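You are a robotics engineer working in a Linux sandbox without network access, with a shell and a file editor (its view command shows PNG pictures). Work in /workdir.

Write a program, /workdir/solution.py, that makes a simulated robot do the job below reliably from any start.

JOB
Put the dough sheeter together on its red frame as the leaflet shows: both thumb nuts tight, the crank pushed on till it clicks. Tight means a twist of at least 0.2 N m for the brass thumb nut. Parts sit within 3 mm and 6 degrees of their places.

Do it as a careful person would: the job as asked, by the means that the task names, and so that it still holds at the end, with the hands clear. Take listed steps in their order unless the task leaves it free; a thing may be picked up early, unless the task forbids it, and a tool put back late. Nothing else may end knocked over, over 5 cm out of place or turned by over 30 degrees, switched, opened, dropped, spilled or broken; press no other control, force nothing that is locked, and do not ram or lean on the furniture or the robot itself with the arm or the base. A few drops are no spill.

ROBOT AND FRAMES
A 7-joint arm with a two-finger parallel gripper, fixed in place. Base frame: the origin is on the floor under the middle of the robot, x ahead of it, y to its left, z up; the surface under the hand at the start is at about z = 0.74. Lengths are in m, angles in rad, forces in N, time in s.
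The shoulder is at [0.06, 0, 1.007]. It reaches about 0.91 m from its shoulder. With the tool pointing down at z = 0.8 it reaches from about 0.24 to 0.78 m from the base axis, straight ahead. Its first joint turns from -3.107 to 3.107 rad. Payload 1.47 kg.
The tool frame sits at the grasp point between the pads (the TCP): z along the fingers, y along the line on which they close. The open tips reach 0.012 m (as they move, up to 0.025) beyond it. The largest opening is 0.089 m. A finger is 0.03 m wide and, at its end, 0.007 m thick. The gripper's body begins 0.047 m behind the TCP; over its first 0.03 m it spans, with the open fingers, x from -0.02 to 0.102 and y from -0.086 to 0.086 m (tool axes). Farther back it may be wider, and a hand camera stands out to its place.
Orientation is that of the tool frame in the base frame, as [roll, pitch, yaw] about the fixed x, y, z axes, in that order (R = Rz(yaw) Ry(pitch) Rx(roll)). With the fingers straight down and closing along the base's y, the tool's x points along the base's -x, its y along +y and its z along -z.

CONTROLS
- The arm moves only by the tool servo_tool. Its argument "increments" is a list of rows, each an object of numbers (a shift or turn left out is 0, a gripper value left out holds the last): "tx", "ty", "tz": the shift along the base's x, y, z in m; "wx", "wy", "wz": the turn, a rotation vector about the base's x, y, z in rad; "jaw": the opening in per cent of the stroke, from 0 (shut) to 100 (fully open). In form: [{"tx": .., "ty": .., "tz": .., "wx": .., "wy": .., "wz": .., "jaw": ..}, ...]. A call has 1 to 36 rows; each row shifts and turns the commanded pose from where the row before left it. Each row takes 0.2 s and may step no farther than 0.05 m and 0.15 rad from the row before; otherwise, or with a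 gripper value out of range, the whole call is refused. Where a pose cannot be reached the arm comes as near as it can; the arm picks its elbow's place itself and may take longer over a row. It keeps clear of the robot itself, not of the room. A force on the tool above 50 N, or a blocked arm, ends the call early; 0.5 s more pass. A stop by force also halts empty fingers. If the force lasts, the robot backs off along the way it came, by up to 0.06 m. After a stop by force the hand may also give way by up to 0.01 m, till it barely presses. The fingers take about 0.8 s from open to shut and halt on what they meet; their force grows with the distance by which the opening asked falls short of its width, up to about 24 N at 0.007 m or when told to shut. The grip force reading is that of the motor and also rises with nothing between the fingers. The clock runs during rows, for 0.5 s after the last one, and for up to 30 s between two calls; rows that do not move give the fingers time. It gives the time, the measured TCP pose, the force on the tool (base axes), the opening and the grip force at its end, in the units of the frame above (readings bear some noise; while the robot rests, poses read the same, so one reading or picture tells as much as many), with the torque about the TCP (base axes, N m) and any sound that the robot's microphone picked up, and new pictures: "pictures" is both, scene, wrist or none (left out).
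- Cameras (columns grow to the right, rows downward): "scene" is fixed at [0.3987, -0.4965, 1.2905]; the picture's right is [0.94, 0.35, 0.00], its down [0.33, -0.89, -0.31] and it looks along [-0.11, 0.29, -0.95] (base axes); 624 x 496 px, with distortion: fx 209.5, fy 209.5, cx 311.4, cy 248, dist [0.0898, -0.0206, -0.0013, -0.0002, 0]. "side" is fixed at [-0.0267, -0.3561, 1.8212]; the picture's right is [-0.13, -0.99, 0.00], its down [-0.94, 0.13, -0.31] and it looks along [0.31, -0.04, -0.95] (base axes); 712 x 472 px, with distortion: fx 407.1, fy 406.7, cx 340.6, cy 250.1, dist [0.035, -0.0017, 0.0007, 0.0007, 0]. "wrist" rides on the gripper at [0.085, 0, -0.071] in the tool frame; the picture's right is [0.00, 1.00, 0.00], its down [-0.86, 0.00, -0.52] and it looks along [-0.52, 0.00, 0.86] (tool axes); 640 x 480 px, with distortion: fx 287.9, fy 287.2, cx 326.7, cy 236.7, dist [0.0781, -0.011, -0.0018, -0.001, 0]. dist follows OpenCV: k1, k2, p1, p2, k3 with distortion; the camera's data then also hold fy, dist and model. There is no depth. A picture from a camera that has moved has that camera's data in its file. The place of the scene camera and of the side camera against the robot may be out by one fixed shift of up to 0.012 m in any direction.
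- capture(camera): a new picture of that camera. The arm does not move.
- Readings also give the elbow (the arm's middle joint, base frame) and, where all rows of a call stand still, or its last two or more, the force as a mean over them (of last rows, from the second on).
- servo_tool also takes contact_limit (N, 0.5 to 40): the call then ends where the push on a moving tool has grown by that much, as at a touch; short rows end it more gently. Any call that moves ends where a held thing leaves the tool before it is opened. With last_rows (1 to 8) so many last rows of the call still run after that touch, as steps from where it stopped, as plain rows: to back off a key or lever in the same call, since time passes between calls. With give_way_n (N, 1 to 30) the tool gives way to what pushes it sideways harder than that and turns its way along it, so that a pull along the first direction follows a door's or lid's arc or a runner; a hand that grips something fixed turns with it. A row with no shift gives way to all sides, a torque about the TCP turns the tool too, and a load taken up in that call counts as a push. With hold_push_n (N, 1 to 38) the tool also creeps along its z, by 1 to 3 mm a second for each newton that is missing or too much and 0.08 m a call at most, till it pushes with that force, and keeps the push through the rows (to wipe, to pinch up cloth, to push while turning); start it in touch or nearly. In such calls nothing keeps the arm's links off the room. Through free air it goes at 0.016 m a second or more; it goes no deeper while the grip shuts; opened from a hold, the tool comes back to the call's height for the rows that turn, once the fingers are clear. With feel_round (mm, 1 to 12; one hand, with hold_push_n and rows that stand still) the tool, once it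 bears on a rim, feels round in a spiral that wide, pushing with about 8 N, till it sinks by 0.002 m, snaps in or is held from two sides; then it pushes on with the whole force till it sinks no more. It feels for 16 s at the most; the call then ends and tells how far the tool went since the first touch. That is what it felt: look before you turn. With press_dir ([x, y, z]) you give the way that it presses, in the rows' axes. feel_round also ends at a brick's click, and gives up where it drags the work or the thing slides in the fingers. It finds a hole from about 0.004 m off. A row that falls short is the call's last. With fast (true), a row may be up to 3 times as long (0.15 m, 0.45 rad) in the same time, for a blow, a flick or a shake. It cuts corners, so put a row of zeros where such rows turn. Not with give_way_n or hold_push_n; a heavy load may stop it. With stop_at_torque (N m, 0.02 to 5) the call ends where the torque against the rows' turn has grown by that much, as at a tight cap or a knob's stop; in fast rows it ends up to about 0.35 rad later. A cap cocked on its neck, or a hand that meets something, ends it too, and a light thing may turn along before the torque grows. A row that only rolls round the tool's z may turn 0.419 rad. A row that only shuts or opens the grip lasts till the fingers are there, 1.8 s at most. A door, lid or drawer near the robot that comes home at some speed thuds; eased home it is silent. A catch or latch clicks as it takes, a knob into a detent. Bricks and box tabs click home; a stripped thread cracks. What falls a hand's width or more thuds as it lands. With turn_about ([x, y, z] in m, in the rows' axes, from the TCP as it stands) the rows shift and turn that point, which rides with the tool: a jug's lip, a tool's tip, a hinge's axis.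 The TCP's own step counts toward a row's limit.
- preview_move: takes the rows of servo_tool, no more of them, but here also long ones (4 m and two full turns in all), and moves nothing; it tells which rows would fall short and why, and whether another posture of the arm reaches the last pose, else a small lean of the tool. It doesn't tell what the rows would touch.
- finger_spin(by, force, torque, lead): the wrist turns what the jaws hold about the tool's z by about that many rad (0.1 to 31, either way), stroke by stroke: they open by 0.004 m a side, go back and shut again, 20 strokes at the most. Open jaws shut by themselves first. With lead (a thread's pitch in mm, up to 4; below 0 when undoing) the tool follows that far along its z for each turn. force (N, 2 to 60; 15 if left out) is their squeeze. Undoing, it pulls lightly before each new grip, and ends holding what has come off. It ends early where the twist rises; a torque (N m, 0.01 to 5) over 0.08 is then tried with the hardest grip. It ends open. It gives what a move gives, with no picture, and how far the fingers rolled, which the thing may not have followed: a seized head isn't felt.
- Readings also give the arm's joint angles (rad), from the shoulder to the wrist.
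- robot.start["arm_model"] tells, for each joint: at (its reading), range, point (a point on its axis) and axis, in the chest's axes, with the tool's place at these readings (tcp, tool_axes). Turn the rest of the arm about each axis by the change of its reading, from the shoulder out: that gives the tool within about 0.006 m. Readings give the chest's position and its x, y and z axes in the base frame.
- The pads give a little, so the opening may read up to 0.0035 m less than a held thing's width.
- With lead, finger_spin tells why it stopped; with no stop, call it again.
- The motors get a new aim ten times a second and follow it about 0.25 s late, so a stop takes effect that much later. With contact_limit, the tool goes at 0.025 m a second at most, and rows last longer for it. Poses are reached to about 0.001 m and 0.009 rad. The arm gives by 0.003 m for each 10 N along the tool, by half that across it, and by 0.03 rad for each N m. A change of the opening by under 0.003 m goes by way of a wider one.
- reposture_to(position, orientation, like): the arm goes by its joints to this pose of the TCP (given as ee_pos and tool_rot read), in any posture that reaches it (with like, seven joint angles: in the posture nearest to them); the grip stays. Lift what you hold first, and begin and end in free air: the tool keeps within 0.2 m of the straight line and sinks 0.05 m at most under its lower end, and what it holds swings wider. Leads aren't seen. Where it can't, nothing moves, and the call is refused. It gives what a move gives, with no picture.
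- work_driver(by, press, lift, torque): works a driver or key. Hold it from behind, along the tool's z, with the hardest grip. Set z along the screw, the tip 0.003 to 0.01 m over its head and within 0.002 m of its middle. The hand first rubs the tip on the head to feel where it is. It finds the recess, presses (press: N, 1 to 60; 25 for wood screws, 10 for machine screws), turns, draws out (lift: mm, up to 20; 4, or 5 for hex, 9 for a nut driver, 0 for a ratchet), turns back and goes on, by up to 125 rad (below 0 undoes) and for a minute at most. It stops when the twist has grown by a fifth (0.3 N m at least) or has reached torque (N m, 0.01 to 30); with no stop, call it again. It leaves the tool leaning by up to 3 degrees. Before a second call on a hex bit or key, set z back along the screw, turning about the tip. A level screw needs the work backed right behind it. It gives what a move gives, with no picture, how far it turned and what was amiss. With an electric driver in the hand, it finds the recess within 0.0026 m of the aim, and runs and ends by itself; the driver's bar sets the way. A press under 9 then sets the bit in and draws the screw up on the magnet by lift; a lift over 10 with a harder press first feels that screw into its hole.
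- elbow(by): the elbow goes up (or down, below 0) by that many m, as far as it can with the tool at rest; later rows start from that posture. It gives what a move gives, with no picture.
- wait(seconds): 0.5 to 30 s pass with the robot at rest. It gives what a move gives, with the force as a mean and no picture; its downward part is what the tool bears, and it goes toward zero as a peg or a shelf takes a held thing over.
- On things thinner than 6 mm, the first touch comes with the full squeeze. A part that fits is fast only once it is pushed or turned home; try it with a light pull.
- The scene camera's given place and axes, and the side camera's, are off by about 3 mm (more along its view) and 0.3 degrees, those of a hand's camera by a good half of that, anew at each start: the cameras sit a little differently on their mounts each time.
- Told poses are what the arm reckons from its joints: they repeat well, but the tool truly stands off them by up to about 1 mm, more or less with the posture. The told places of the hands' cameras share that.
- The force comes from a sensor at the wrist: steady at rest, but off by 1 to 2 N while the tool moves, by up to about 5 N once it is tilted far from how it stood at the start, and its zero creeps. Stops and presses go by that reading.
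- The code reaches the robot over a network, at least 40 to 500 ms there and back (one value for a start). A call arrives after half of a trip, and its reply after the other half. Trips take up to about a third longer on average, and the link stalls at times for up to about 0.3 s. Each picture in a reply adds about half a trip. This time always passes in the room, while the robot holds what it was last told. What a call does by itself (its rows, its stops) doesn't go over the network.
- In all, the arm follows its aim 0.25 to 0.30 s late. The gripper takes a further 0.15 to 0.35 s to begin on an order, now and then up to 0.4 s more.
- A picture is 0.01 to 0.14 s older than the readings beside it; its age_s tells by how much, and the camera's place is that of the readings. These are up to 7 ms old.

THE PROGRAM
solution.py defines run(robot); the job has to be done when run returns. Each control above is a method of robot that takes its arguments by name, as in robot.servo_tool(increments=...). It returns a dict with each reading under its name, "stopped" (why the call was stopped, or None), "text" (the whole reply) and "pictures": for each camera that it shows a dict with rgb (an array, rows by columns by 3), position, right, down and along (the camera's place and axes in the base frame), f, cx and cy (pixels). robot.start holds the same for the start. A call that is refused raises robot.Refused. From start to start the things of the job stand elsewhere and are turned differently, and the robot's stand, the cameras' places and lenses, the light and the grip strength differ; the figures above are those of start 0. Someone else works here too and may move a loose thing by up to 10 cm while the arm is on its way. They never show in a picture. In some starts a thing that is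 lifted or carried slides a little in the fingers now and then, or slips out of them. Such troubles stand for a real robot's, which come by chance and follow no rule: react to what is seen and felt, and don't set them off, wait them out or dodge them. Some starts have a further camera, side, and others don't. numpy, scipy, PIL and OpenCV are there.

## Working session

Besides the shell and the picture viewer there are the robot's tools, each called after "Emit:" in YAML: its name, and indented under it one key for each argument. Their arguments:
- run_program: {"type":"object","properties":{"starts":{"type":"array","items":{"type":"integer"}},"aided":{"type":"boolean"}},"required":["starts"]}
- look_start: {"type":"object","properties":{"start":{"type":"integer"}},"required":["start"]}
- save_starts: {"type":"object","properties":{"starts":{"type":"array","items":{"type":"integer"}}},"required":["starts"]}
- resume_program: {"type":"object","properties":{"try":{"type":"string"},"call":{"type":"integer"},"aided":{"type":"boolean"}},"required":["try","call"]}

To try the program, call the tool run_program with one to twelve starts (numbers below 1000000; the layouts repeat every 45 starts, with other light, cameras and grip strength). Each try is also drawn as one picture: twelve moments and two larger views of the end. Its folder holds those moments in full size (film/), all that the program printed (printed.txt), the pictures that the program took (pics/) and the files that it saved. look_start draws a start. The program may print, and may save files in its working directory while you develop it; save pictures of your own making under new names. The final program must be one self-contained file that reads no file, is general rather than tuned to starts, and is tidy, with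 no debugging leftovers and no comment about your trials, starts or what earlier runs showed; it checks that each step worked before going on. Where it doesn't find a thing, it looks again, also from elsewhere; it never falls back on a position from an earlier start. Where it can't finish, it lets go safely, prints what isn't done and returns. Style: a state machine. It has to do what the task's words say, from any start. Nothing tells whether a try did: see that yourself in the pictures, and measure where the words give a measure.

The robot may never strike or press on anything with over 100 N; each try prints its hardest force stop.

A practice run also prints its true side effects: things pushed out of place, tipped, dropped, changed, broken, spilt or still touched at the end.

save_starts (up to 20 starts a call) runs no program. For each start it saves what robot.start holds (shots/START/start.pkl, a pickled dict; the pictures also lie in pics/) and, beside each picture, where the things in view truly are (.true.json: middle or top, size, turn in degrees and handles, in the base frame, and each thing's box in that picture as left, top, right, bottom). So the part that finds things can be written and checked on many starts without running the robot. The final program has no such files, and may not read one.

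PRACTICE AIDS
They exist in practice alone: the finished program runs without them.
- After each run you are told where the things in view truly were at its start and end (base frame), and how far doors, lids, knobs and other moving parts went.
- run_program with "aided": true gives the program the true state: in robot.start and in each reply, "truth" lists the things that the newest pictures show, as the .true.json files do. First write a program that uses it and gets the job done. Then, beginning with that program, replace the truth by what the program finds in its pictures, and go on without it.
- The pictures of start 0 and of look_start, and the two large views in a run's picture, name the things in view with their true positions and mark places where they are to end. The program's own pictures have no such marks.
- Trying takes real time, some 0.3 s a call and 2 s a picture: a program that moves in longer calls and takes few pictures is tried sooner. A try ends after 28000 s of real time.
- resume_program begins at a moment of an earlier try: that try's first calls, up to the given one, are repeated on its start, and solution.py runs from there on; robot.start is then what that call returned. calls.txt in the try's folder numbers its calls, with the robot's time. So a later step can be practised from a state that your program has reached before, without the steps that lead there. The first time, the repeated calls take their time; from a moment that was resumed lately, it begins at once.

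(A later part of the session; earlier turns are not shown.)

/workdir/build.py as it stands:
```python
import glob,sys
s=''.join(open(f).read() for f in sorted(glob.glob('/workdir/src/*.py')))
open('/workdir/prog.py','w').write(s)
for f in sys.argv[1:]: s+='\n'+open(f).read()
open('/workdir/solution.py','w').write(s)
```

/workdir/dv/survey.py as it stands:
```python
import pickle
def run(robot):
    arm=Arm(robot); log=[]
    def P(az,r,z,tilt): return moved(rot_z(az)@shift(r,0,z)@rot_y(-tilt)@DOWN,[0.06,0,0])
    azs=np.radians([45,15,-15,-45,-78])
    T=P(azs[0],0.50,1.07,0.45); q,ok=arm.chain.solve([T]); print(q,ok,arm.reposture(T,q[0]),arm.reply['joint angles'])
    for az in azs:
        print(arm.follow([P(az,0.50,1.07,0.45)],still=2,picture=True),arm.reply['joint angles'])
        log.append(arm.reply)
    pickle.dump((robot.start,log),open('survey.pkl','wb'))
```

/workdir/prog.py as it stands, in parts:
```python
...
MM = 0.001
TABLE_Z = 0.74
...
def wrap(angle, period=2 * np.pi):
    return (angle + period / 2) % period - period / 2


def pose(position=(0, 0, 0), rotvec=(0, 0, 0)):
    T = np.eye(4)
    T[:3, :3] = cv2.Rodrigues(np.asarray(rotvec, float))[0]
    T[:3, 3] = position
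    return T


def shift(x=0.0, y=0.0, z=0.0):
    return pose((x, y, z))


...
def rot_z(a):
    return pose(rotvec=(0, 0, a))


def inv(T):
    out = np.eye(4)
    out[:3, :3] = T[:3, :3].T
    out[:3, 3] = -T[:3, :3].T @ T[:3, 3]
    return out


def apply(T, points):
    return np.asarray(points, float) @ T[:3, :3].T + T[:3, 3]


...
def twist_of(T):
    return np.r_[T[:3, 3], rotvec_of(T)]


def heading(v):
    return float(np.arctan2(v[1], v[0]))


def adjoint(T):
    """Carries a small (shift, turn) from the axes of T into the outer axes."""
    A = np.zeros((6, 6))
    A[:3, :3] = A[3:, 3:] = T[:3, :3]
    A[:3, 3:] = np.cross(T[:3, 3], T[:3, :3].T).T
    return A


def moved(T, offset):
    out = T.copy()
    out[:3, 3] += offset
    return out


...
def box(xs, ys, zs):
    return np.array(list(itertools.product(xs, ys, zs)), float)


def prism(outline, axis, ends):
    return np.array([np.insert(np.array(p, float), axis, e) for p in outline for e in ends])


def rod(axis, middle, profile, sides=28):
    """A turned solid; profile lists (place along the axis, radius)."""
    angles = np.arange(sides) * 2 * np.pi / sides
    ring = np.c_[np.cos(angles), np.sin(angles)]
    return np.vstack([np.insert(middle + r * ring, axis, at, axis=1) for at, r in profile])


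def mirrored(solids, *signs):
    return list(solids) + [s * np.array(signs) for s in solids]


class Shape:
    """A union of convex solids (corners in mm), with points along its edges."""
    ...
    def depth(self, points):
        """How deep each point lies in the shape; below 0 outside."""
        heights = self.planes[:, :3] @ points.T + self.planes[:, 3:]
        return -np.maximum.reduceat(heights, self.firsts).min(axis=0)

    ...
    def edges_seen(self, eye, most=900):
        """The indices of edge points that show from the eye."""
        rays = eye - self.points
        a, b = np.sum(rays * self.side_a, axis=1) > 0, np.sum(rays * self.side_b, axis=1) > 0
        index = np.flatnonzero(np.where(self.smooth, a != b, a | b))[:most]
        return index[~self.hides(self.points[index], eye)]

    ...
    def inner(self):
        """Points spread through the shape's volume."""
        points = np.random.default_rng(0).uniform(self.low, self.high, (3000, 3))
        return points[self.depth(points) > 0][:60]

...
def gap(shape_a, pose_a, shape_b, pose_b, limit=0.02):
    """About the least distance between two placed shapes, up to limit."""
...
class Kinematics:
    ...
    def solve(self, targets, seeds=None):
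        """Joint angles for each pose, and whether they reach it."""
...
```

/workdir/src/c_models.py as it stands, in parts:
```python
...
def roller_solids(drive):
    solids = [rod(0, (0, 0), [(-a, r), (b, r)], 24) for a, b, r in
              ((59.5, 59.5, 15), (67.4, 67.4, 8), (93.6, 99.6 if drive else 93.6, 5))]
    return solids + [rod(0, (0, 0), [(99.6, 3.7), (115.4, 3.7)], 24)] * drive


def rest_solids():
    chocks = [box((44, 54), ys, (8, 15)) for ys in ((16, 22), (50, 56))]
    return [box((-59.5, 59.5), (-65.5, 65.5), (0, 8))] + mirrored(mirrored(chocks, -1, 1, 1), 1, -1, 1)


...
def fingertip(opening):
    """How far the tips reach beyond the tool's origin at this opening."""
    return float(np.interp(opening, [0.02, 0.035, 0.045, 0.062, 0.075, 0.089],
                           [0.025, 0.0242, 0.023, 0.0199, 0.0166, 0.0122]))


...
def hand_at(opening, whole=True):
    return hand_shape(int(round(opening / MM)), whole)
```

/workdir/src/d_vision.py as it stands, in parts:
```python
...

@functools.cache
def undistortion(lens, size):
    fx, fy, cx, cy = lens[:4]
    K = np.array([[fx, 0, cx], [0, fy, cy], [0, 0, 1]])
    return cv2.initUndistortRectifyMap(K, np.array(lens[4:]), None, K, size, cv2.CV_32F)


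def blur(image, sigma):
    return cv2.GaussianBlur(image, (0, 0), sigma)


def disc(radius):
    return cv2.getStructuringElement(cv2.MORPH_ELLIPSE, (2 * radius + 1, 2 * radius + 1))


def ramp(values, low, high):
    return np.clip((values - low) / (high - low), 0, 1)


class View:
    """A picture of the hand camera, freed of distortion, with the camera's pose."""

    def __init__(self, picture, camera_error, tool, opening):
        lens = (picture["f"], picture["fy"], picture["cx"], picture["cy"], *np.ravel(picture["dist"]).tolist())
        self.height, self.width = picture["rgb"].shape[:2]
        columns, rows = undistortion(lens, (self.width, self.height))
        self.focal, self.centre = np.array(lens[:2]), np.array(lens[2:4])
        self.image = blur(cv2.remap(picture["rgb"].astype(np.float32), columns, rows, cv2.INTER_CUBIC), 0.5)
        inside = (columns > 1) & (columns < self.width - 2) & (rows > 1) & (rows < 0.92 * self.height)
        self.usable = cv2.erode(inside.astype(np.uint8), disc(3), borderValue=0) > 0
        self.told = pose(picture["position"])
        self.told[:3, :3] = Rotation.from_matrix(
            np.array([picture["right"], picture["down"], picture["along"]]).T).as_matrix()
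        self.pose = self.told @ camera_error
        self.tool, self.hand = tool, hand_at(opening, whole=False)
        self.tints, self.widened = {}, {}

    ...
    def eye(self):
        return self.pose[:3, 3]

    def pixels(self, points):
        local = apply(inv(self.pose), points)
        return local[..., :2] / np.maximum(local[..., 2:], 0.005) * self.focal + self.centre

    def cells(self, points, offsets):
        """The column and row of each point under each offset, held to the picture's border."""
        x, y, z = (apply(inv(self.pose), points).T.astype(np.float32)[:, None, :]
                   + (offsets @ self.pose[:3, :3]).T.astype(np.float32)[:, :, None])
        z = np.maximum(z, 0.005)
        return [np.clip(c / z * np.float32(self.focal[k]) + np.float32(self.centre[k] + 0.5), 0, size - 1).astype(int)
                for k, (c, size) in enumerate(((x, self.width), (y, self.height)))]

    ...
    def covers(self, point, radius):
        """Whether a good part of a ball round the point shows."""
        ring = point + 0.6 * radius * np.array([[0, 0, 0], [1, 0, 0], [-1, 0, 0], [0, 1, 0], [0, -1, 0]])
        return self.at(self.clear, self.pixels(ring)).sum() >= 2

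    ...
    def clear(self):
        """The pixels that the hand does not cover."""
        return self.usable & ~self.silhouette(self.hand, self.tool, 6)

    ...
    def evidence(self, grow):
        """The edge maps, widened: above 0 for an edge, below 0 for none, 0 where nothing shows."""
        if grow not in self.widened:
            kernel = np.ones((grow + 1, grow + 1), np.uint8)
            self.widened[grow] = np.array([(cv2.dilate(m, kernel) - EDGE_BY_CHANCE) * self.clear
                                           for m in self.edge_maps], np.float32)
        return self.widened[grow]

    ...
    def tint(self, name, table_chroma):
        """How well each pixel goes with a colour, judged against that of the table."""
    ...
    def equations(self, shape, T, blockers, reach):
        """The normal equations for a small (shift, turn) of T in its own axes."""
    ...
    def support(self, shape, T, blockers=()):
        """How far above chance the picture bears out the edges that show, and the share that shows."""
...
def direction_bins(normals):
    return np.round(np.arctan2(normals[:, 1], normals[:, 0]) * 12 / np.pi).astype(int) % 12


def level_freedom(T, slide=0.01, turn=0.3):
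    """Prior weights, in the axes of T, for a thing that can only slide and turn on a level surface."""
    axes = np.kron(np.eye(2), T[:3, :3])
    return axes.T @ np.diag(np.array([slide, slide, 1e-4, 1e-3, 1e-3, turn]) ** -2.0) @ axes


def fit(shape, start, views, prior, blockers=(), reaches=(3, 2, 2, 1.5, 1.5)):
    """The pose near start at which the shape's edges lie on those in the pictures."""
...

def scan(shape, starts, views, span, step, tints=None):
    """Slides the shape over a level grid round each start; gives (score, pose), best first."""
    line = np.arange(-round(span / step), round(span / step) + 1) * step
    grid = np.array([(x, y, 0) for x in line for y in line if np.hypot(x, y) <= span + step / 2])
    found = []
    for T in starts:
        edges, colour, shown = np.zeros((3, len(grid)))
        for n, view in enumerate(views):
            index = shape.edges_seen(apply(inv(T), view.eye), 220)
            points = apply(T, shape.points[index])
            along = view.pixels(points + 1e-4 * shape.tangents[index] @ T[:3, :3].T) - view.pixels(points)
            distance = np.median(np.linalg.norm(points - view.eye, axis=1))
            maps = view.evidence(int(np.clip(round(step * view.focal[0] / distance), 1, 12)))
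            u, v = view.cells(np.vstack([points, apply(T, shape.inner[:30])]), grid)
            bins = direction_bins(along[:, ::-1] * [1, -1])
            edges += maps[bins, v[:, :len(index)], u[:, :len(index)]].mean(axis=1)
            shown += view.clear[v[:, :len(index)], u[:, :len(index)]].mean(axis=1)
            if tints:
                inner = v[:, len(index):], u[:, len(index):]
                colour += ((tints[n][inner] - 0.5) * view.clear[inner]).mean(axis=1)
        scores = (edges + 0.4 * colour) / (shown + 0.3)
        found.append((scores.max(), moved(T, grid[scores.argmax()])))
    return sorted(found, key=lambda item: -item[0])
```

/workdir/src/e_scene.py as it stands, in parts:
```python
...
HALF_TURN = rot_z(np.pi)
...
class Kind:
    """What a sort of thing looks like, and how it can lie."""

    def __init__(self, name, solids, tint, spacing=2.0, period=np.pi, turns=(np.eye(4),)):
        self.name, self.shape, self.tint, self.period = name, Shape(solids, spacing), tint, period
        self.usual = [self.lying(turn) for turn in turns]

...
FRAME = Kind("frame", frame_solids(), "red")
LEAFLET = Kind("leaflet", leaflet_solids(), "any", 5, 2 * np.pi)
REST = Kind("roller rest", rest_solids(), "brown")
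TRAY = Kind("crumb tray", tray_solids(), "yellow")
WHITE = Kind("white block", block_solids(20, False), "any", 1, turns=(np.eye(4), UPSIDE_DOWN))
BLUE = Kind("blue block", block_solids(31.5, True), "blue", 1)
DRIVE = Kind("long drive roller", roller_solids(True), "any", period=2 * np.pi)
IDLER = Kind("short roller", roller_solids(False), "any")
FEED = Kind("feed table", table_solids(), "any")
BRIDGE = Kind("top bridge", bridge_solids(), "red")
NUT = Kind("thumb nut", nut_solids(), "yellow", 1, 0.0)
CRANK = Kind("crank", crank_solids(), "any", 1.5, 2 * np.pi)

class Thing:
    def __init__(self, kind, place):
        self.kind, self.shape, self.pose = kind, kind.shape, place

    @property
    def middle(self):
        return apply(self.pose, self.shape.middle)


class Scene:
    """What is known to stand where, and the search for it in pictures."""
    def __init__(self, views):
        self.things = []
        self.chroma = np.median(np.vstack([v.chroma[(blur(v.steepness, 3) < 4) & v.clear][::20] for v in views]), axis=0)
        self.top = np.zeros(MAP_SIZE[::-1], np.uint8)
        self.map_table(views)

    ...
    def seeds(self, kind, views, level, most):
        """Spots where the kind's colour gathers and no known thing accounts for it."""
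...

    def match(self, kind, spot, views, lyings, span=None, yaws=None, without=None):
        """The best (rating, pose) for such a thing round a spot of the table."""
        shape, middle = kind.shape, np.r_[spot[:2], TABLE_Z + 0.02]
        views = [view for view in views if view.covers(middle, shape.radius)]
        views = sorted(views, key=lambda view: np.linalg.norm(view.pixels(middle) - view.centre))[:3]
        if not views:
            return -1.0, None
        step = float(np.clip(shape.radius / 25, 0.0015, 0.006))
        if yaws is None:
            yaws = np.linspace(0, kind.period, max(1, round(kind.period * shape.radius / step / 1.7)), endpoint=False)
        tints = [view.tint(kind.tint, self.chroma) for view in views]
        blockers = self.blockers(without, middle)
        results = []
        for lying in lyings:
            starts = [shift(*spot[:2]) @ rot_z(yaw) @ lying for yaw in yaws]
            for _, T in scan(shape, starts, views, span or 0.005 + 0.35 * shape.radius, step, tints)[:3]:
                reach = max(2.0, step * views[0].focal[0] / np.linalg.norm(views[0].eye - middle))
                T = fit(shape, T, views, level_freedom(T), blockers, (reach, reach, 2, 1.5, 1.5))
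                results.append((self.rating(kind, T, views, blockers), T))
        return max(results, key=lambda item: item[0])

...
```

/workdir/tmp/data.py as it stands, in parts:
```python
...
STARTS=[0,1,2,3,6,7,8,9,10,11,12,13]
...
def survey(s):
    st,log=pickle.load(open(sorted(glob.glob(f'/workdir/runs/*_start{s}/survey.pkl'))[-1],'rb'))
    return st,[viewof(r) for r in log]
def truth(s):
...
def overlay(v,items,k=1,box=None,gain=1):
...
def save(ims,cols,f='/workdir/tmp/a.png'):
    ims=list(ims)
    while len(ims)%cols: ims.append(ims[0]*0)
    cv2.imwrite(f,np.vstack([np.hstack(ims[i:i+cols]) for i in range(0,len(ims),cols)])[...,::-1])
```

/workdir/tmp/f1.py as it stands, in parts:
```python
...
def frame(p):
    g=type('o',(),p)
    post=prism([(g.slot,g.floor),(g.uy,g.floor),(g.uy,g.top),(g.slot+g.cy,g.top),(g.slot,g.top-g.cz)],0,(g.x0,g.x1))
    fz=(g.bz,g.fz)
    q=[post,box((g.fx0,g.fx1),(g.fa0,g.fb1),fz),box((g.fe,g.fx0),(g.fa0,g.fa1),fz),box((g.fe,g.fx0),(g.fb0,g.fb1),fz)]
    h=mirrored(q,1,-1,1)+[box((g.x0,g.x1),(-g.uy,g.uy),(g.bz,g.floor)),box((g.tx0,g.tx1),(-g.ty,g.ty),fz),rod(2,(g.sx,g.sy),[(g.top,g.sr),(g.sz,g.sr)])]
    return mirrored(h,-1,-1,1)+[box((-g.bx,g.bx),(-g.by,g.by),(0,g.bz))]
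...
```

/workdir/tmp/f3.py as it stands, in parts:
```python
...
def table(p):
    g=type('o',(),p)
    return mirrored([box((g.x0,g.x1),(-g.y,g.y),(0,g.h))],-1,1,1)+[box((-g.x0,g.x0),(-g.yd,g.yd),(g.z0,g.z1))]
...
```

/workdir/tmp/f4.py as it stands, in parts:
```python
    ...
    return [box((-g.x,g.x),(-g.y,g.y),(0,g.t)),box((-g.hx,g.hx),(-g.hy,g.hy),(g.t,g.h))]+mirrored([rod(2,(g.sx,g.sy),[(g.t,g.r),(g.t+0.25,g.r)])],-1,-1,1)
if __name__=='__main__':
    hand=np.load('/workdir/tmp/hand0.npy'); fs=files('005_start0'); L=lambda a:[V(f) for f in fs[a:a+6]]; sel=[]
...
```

View /workdir/tmp/a.png

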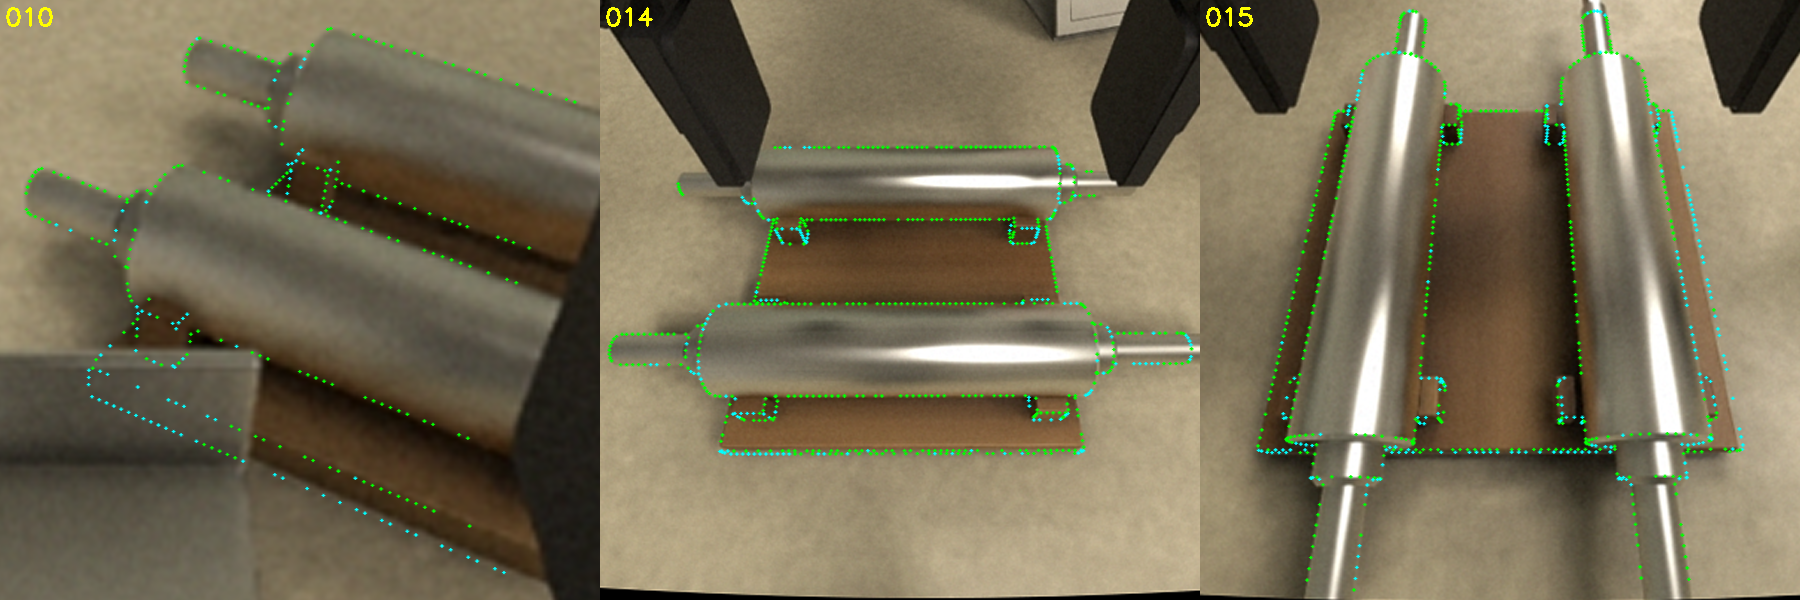

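```bash
cd /workdir; python3 - <<'E'
s=open('src/c_models.py').read()
i=s.index('@functools.cache\ndef hand_shape')
s=s[:i]+'''@functools.cache
def fingers_shape(opening_mm):
    pad, tip = opening_mm / 2, fingertip(opening_mm * MM) / MM
    outline = [(-11, tip), (11, tip), (15, tip - 4), (15, tip - 43), (-15, tip - 43), (-15, tip - 4)]
    elbow = min(pad + 44, 86)
    finger = [prism(outline, 1, (pad, pad + 6.8)), box((-9, 9), (pad + 6.8, pad + 13), (tip - 43, tip - 19)),
              prism([(pad, tip - 42), (pad + 16, tip - 41), (elbow, tip - 66), (elbow, -80), (35, -95),
                     (10, -70)], 0, (-17, 17))]
    return Shape(mirrored(finger, 1, -1, 1), spacing=4)


def fingers_at(opening):
    """The fingers at this opening, in tool axes."""
    return fingers_shape(round(opening / MM))


HAND_BODY = Shape([box((-20, 20), (-36, 36), (-45, -77)),
                   np.vstack([box((-20, 20), (-40, 40), (-70,)), box((-40, 40), (-52, 52), (-110, -150))]),
                   box((66, 102), (-25, 25), (-97, -55)), box((-56, -34), (-26, 26), (-128, -72)),
                   prism([(30, -130), (40, -130), (80, -88), (70, -84)], 1, (-6, 6)),
                   rod(2, (0, 0), [(-290, 55), (-150, 50)], 8)], spacing=6)
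'''
s=s.replace('''    chocks = [box((44, 54), ys, (8, 15)) for ys in ((16, 22), (50, 56))]
    return [box((-59.5, 59.5), (-65.5, 65.5), (0, 8))]''','''    chocks = [box((43.5, 53.4), ys, (7.7, 16)) for ys in ((16, 22), (50, 56))]
    return [box((-59.8, 59.8), (-65.6, 65.6), (0, 7.7))]''')
open('src/c_models.py','w').write(s)

s=open('src/d_vision.py').read()
s=s.replace("hand_at(opening, whole=False)","fingers_at(opening)")
s=s.replace("        self.pose = self.told @ camera_error\n","        self.pose = self.told @ camera_error\n")
i=s.index('def scan(')
s=s[:i]+'''def calibrate(shape, start, views, blockers=()):
    """Fits the camera's offset on its mount together with one thing's pose; gives both."""
    T, error = start, np.eye(4)
    prior = np.zeros((12, 12))
    prior[:6, :6], prior[6:, 6:] = level_freedom(start), spread(0.002, 0.004)
    for reach in (5, 4, 3, 3, 2, 2, 1.5, 1.5):
        H, g = prior.copy(), -prior @ np.r_[twist_of(inv(start) @ T), twist_of(error)]
        for view in views:
            view.pose = view.told @ error
            dH, dg = view.equations(shape, T, blockers, reach)
            carry = -adjoint(inv(T) @ view.pose)
            slack = dH @ carry @ np.linalg.inv(carry.T @ dH @ carry + spread(0.0004, 0.001)) @ carry.T
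            both = np.c_[np.eye(6), carry]
            H, g = H + both.T @ (dH - slack @ dH) @ both, g + both.T @ (dg - slack @ dg)
        step = np.linalg.solve(H, g)
        T, error = T @ pose(step[:3], step[3:6]), error @ pose(step[6:9], step[9:])
    return T, error


def grid_of(span, step, axes=((1, 0, 0), (0, 1, 0))):
    """Offsets that fill a disc in the plane of two axes."""
    line = np.arange(-round(span / step), round(span / step) + 1) * step
    return np.array([(a, b) for a in line for b in line if np.hypot(a, b) <= span + step / 2]) @ np.array(axes)


def scan(shape, starts, views, grid, step, tints=None, blockers=()):
    """Tries each start under each offset of the grid; gives each one's best (score, pose), best first."""
    found = []
    for T in starts:
        edges, colour, shown = np.zeros((3, len(grid)))
        for n, view in enumerate(views):
            index = shape.edges_seen(apply(inv(T), view.eye), 220)
            if blockers:
                index = view.outline(shape, T, blockers, 400)[0]
            if len(index) < 8:
                continue
            points = apply(T, shape.points[index])
            along = view.pixels(points + 1e-4 * shape.tangents[index] @ T[:3, :3].T) - view.pixels(points)
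            distance = np.median(np.linalg.norm(points - view.eye, axis=1))
            maps = view.evidence(int(np.clip(round(step * view.focal[0] / distance), 1, 12)))
            u, v = view.cells(points, grid)
            edges += maps[direction_bins(along[:, ::-1] * [1, -1]), v, u].mean(axis=1)
            shown += view.clear[v, u].mean(axis=1)
            if tints:
                u, v = view.cells(apply(T, shape.inner[:30]), grid)
                colour += ((tints[n][v, u] - 0.5) * view.clear[v, u]).mean(axis=1)
        scores = (edges + 0.4 * colour) / (shown + 0.3)
        found.append((scores.max(), moved(T, grid[scores.argmax()])))
    return sorted(found, key=lambda item: -item[0])
'''
s=s.replace('''def level_freedom(T, slide=0.01, turn=0.3):
    """Prior weights, in the axes of T, for a thing that can only slide and turn on a level surface."""
    axes = np.kron(np.eye(2), T[:3, :3])
    return axes.T @ np.diag(np.array([slide, slide, 1e-4, 1e-3, 1e-3, turn]) ** -2.0) @ axes
''','''def spread(shifts, turns, axes=np.eye(4)):
    """Prior weights for a pose that is unsure by these shifts and turns; axes is its turn against theirs."""
    both = np.kron(np.eye(2), axes[:3, :3])
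    return both.T @ np.diag(np.r_[np.broadcast_to(shifts, 3), np.broadcast_to(turns, 3)] ** -2.0) @ both


def level_freedom(T):
    """Prior weights for a thing that can only slide and turn on a level surface."""
    return spread((0.01, 0.01, 1e-4), (1e-3, 1e-3, 0.3), T)
''')
s=s.replace("self.hand, self.tool, 6)","self.hand, self.tool, 4)")
open('src/d_vision.py','w').write(s)

s=open('src/e_scene.py').read()
s=s.replace('''period=np.pi, turns=(np.eye(4),)):
        self.name, self.shape, self.tint, self.period = name, Shape(solids, spacing), tint, period
        self.usual = [self.lying(turn) for turn in turns]''','''period=np.pi, turns=(np.eye(4),), raised=0.0):
        self.name, self.shape, self.tint, self.period = name, Shape(solids, spacing), tint, period
        self.usual = [shift(z=raised) @ self.lying(turn) for turn in turns]''')
s=s.replace('"any", period=2 * np.pi)','"any", period=2 * np.pi, raised=0.0077)').replace('roller_solids(False), "any")','roller_solids(False), "any", raised=0.0077)')
s=s.replace('''TRAY = Kind(''','''TIN = Kind("tin", [rod(2, (0, 0), [(0, 90), (110, 90)], 48)], "green", 5, 0.0)
TRAY = Kind(''')
i=s.index('    def match(')
s=s[:i]+'''    def match(self, kind, spot, views, lyings, span=None, yaws=None):
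        """The best (rating, pose) for a further thing of this kind round a spot of the table."""
        shape, middle = kind.shape, np.r_[spot[:2], TABLE_Z + 0.02]
        views = [view for view in views if view.covers(middle, shape.radius)]
        views = sorted(views, key=lambda view: np.linalg.norm(view.pixels(middle) - view.centre))[:3]
        step = float(np.clip(shape.radius / 25, 0.0015, 0.006))
        if yaws is None:
            yaws = np.linspace(0, kind.period, max(1, round(kind.period * shape.radius / step / 1.7)), endpoint=False)
        tints = [view.tint(kind.tint, self.chroma) for view in views]
        blockers = self.blockers(middle=middle)
        results = [(-1.0, np.eye(4))]
        for lying in lyings:
            grid = grid_of(span or 0.005 + 0.4 * shape.radius, step)
            for other, place in blockers:
                centres = grid + apply(shift(*spot[:2]) @ lying, shape.middle)
                grid = grid[other.depth(apply(inv(place), centres)) < 0]
            if not views or len(grid) == 0:
                continue
            starts = [shift(*spot[:2]) @ rot_z(yaw) @ lying for yaw in yaws]
            for _, T in scan(shape, starts, views, grid, step, tints)[:3]:
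                reach = max(2.0, step * views[0].focal[0] / np.linalg.norm(views[0].eye - middle))
                T = fit(shape, T, views, level_freedom(T), blockers, (reach, reach, 2, 1.5, 1.5))
                results.append((self.rating(kind, T, views, blockers), T))
        return max(results, key=lambda item: item[0])

    def search(self, kind, count, views, lyings=None, least=0.28):
        """Adds up to count further things of this kind, and gives them."""
        lyings = lyings or kind.usual
        level = apply(lyings[0], kind.shape.inner)[:, 2].mean()
        found, tried = [], {}
        while len(found) < count:
            for spot in self.seeds(kind, views, level, count + 3):
                if all(np.linalg.norm(spot - other) > 0.006 for other in tried):
                    tried[tuple(spot)] = self.match(kind, spot, views, lyings)
            good = [spot for spot, (rating, T) in tried.items() if rating > least and all(
                gap(kind.shape, T, thing.shape, thing.pose) > -0.005 for thing in self.things)]
            if not good:
                break
            self.log.append((kind, sorted(r for r, _ in tried.values())[::-1]))
            found.append(self.add(kind, tried.pop(max(good, key=lambda spot: tried[spot][0]))[1]))
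        return found

    def add(self, kind, place):
        self.things.append(Thing(kind, place))
        return self.things[-1]

    def loose(self, kind):
        return [thing for thing in self.things if thing.kind is kind and thing.seat is None]

    def find_leaflet(self, views, beyond):
        """The leaflet stands somewhere beyond this point, seen from the robot."""
        results = []
        for bearing in heading(beyond) + np.radians([-30, -15, 0, 15, 30]):
            spot = beyond[:2] + 0.25 * np.array([np.cos(bearing), np.sin(bearing)])
            results.append(self.match(LEAFLET, spot, views, LEAFLET.usual, 0.12,
                                      bearing + np.radians(np.arange(-7, 8, 1.75))))
        rating, T = max(results, key=lambda item: item[0])
        self.log.append((LEAFLET, [rating]))
        if rating > 0.3:
            self.add(LEAFLET, T)

    def find_rollers(self, wanted, views, lyings=None):
        """Finds rollers by their bodies, then tells the long one by its end."""
        rollers = self.search(IDLER, len(wanted), views, lyings, 0.2)
        options = []
        for roller, turn in itertools.product(rollers, (np.eye(4), HALF_TURN)):
            T = roller.pose @ turn
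            marks = np.array([view.support(DRIVE_END, T, [(IDLER.shape, T)] + self.blockers(roller)) for view in views])
            options.append((marks[:, 0] @ marks[:, 1] / (marks[:, 1].sum() + 0.3), roller, T))
        self.log.append((DRIVE, sorted(o[0] for o in options)[::-1]))
        if DRIVE in wanted and options:
            rating, roller, T = max(options, key=lambda item: item[0])
            if rating > 0 or len(rollers) == len(wanted):
                self.things.remove(roller)
                self.add(DRIVE, T)
'''
s=s.replace('''        self.things = []
''','''        self.things, self.log = [], []
''')
s=s.replace('''        self.kind, self.shape, self.pose = kind, kind.shape, place
''','''        self.kind, self.shape, self.pose = kind, kind.shape, place
        self.seat = None
''')
s=s.replace('''

class Thing:''','''DRIVE_END = Shape([rod(0, (0, 0), [(90, 5), (99.6, 5)], 24), roller_solids(True)[-1]], 1)


class Thing:
    """A thing's pose in the base frame and, once it is fitted, its seat on the frame."""
''')
open('src/e_scene.py','w').write(s)
E
python3 build.py dv/survey.py; cd tmp; cat > t5.py <<'E'
from data import *
import time
NM=dict(frame=FRAME,tray=TRAY,drive=DRIVE,idler=IDLER,white=WHITE,blue=BLUE,table=FEED,bridge=BRIDGE,nut=NUT,crank=CRANK)
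def cmp(kind,T,tr):
    c=[(np.linalg.norm(apply(T,kind.shape.middle)-apply(U,kind.shape.middle)),U) for k,U in tr if NM[k] is kind]
    if not c: return ''
    d,U=min(c,key=lambda a:a[0]); ya=np.degrees(wrap(heading(T[:,0])-heading(U[:,0]),kind.period)) if kind.period else 0
    return ('' if d<0.004 and abs(ya)<5 and T[2,2]*U[2,2]>0 else f' [{kind.name} {d*1e3:.0f},{ya:.0f},{T[2,2]*U[2,2]:.0f}]')
if __name__=='__main__':
  for s in (map(int,sys.argv[1:]) if sys.argv[1:] else STARTS):
    st,vs=survey(s); tr=truth(s); t0=time.time(); sc=Scene(vs)
    f=sc.search(FRAME,1,vs)[0]; f.pose,err=calibrate(f.shape,f.pose,vs)
    sc.find_leaflet(vs,f.middle)
    for kind,n in ((BRIDGE,1),(TRAY,1),(BLUE,2),(NUT,2),(TIN,1),(IDLER,2),(REST,1),(FEED,2),(CRANK,1),(WHITE,4)):
        if kind is IDLER: sc.find_rollers([DRIVE,IDLER],vs)
        else: sc.search(kind,n,vs,least=0.15 if kind in (REST,TIN) else 0.28)
    print(s,(twist_of(err)*1e3).round(1),' '.join(f"{k.name.replace(' ','')[:5]}{r[0]*100:.0f}"+(f"/{r[1]*100:.0f}" if len(r)>1 else '') for k,r in sc.log),len(sc.things),''.join(cmp(t.kind,t.pose,tr) for t in sc.things),round(time.time()-t0),'s',flush=True)
    save([overlay(v,[(t.shape,t.pose,sc.blockers(t)) for t in sc.things]) for v in vs],3,f'/workdir/tmp/det{s}.png')
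E
export OMP_NUM_THREADS=1; (python3 t5.py 0 1 2 3 6 7 > o1.txt 2>&1 &  python3 t5.py 8 9 10 11 12 13 > o2.txt 2>&1; wait); cat o1.txt o2.txt
```

```text
0 [-0.5 -0.8 -0.7  2.9 -1.   1. ] frame53/-14 leafl52 topbr57/57 crumb50/-17 blueb51/44 blueb44 thumb66/46 thumb46 short49/17 short45/17 longd19/-9 rolle36 feedt63/45 feedt45/29 crank55/13 white53/52 white52/51 white51/44 white44/38 18  21 s
1 [ 0.6  2.9  6.3 -2.1  3.8 -1.1] frame36/-9 leafl53 topbr59/58 crumb54 blueb50/45 blueb45 thumb49/39 thumb39 short48/14 short37/14 longd1/-5 rolle38 feedt55/54 feedt54/14 crank50/31 white52/51 white51/50 white50/43 white43/31 18  [white block 4,1,-1] 23 s
2 [ 0.2 -0.4  1.9  0.2  2.7 -0.2] frame48/-17 leafl59 topbr61/60 crumb62/-9 blueb54/48 blueb48 thumb72/70 thumb70 short53/18 short44/18 longd11/-7 rolle29 feedt58/37 feedt37/20 crank55/14 white56/51 white51/51 white51/48 white48/28 18  26 s
3 [-0.6 -0.5 -1.6 -4.1  2.5  1.5] frame51/-15 leafl50 topbr57/52 crumb61/-16 blueb50/45 blueb45 thumb71/60 thumb60 short51/17 short43/17 longd13/-14 rolle39 feedt59/54 feedt54/11 crank63/23 white56/54 white54/54 white54/54 white54/20 18  23 s
6 [ 0.6 -0.5 -2.5 -0.9  3.8 -1.1] frame44/-22 leafl61 topbr59/59 crumb54/-10 blueb49/45 blueb45 thumb63/61 thumb61 short41/15 short29/15 longd13/-13 rolle28 feedt52/51 feedt51/4 crank54/18 white48/46 white46/43 white43/40 white40/35 18  20 s
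7 [ 1.1 -0.8 -1.  -0.2 -0.8 -2.6] frame52/-20 leafl60 topbr60 crumb56/-23 blueb42/36 blueb36 thumb63/62 thumb62 short50/21 short39/21 longd6/-11 rolle29 feedt57/53 feedt53/20 crank53/26 white52/49 white49/48 white48/42 white42/32 18  26 s
8 [-0.  -0.3 -3.5 -1.5  1.8  0.1] frame50/-15 leafl57 topbr61/61 crumb54/-21 blueb51/50 blueb50 thumb72/67 thumb67/-22 short50/18 short44/18 longd12/-2 rolle28 feedt59/13 white49/48 white48/48 white48/47 white47/23 16  23 s
9 [ 0.2  0.   2.9 -0.1  0.4 -0.4] frame52/-14 leafl52 topbr62/62 crumb49/-15 blueb49/45 blueb45 thumb68/54 thumb54/-22 short42/19 short42/19 longd3/-12 rolle34 feedt55/54 feedt54/54 crank56/22 white58/47 white47/45 white45/41 white41/26 18  [white block 2,-0,-1] 23 s
10 [ 1.2  0.  -1.6 -0.  -1.7 -2.8] frame53/-13 leafl3 topbr54/5 crumb50/-5 blueb51/42 blueb42 thumb72/65 thumb65 short45/20 short36/20 longd12/-11 rolle31 feedt54/47 feedt47/15 crank53/26 white51/50 white50/41 white54/41 white41/33 17  22 s
11 [ 0.2 -1.3  0.5 -0.2  4.5 -0.2] frame52/-16 leafl49 topbr56/56 crumb58/-10 blueb48/40 blueb40 thumb61/61 thumb61 short42/14 short36/14 longd-3/-4 rolle34 feedt54/53 feedt54/53 crank62/20 white57/53 white53/52 white52/47 white47/25 18  [white block 3,-1,-1] 26 s
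12 [ 1.  -0.7 -4.6 -0.9  2.1 -2.2] frame36/-21 leafl52 topbr62/59 crumb58/-13 blueb50/46 blueb46 thumb64/61 thumb61 short47/13 short38/13 longd5/-9 rolle31 feedt64/57 feedt57/16 crank61/14 white53/50 white50/44 white44/38 white38/26 18  21 s
13 [ 0.2 -1.3 -1.1  0.4  0.4 -0.3] frame56/-16 leafl57 topbr57/57 crumb61/-14 blueb51/48 blueb48 thumb69/59 thumb59 short48/19 short33/19 longd6/0 rolle32 feedt59/57 feedt57/13 crank58/26 white53/50 white50/50 white50/50 white50/33 18  25 s
```

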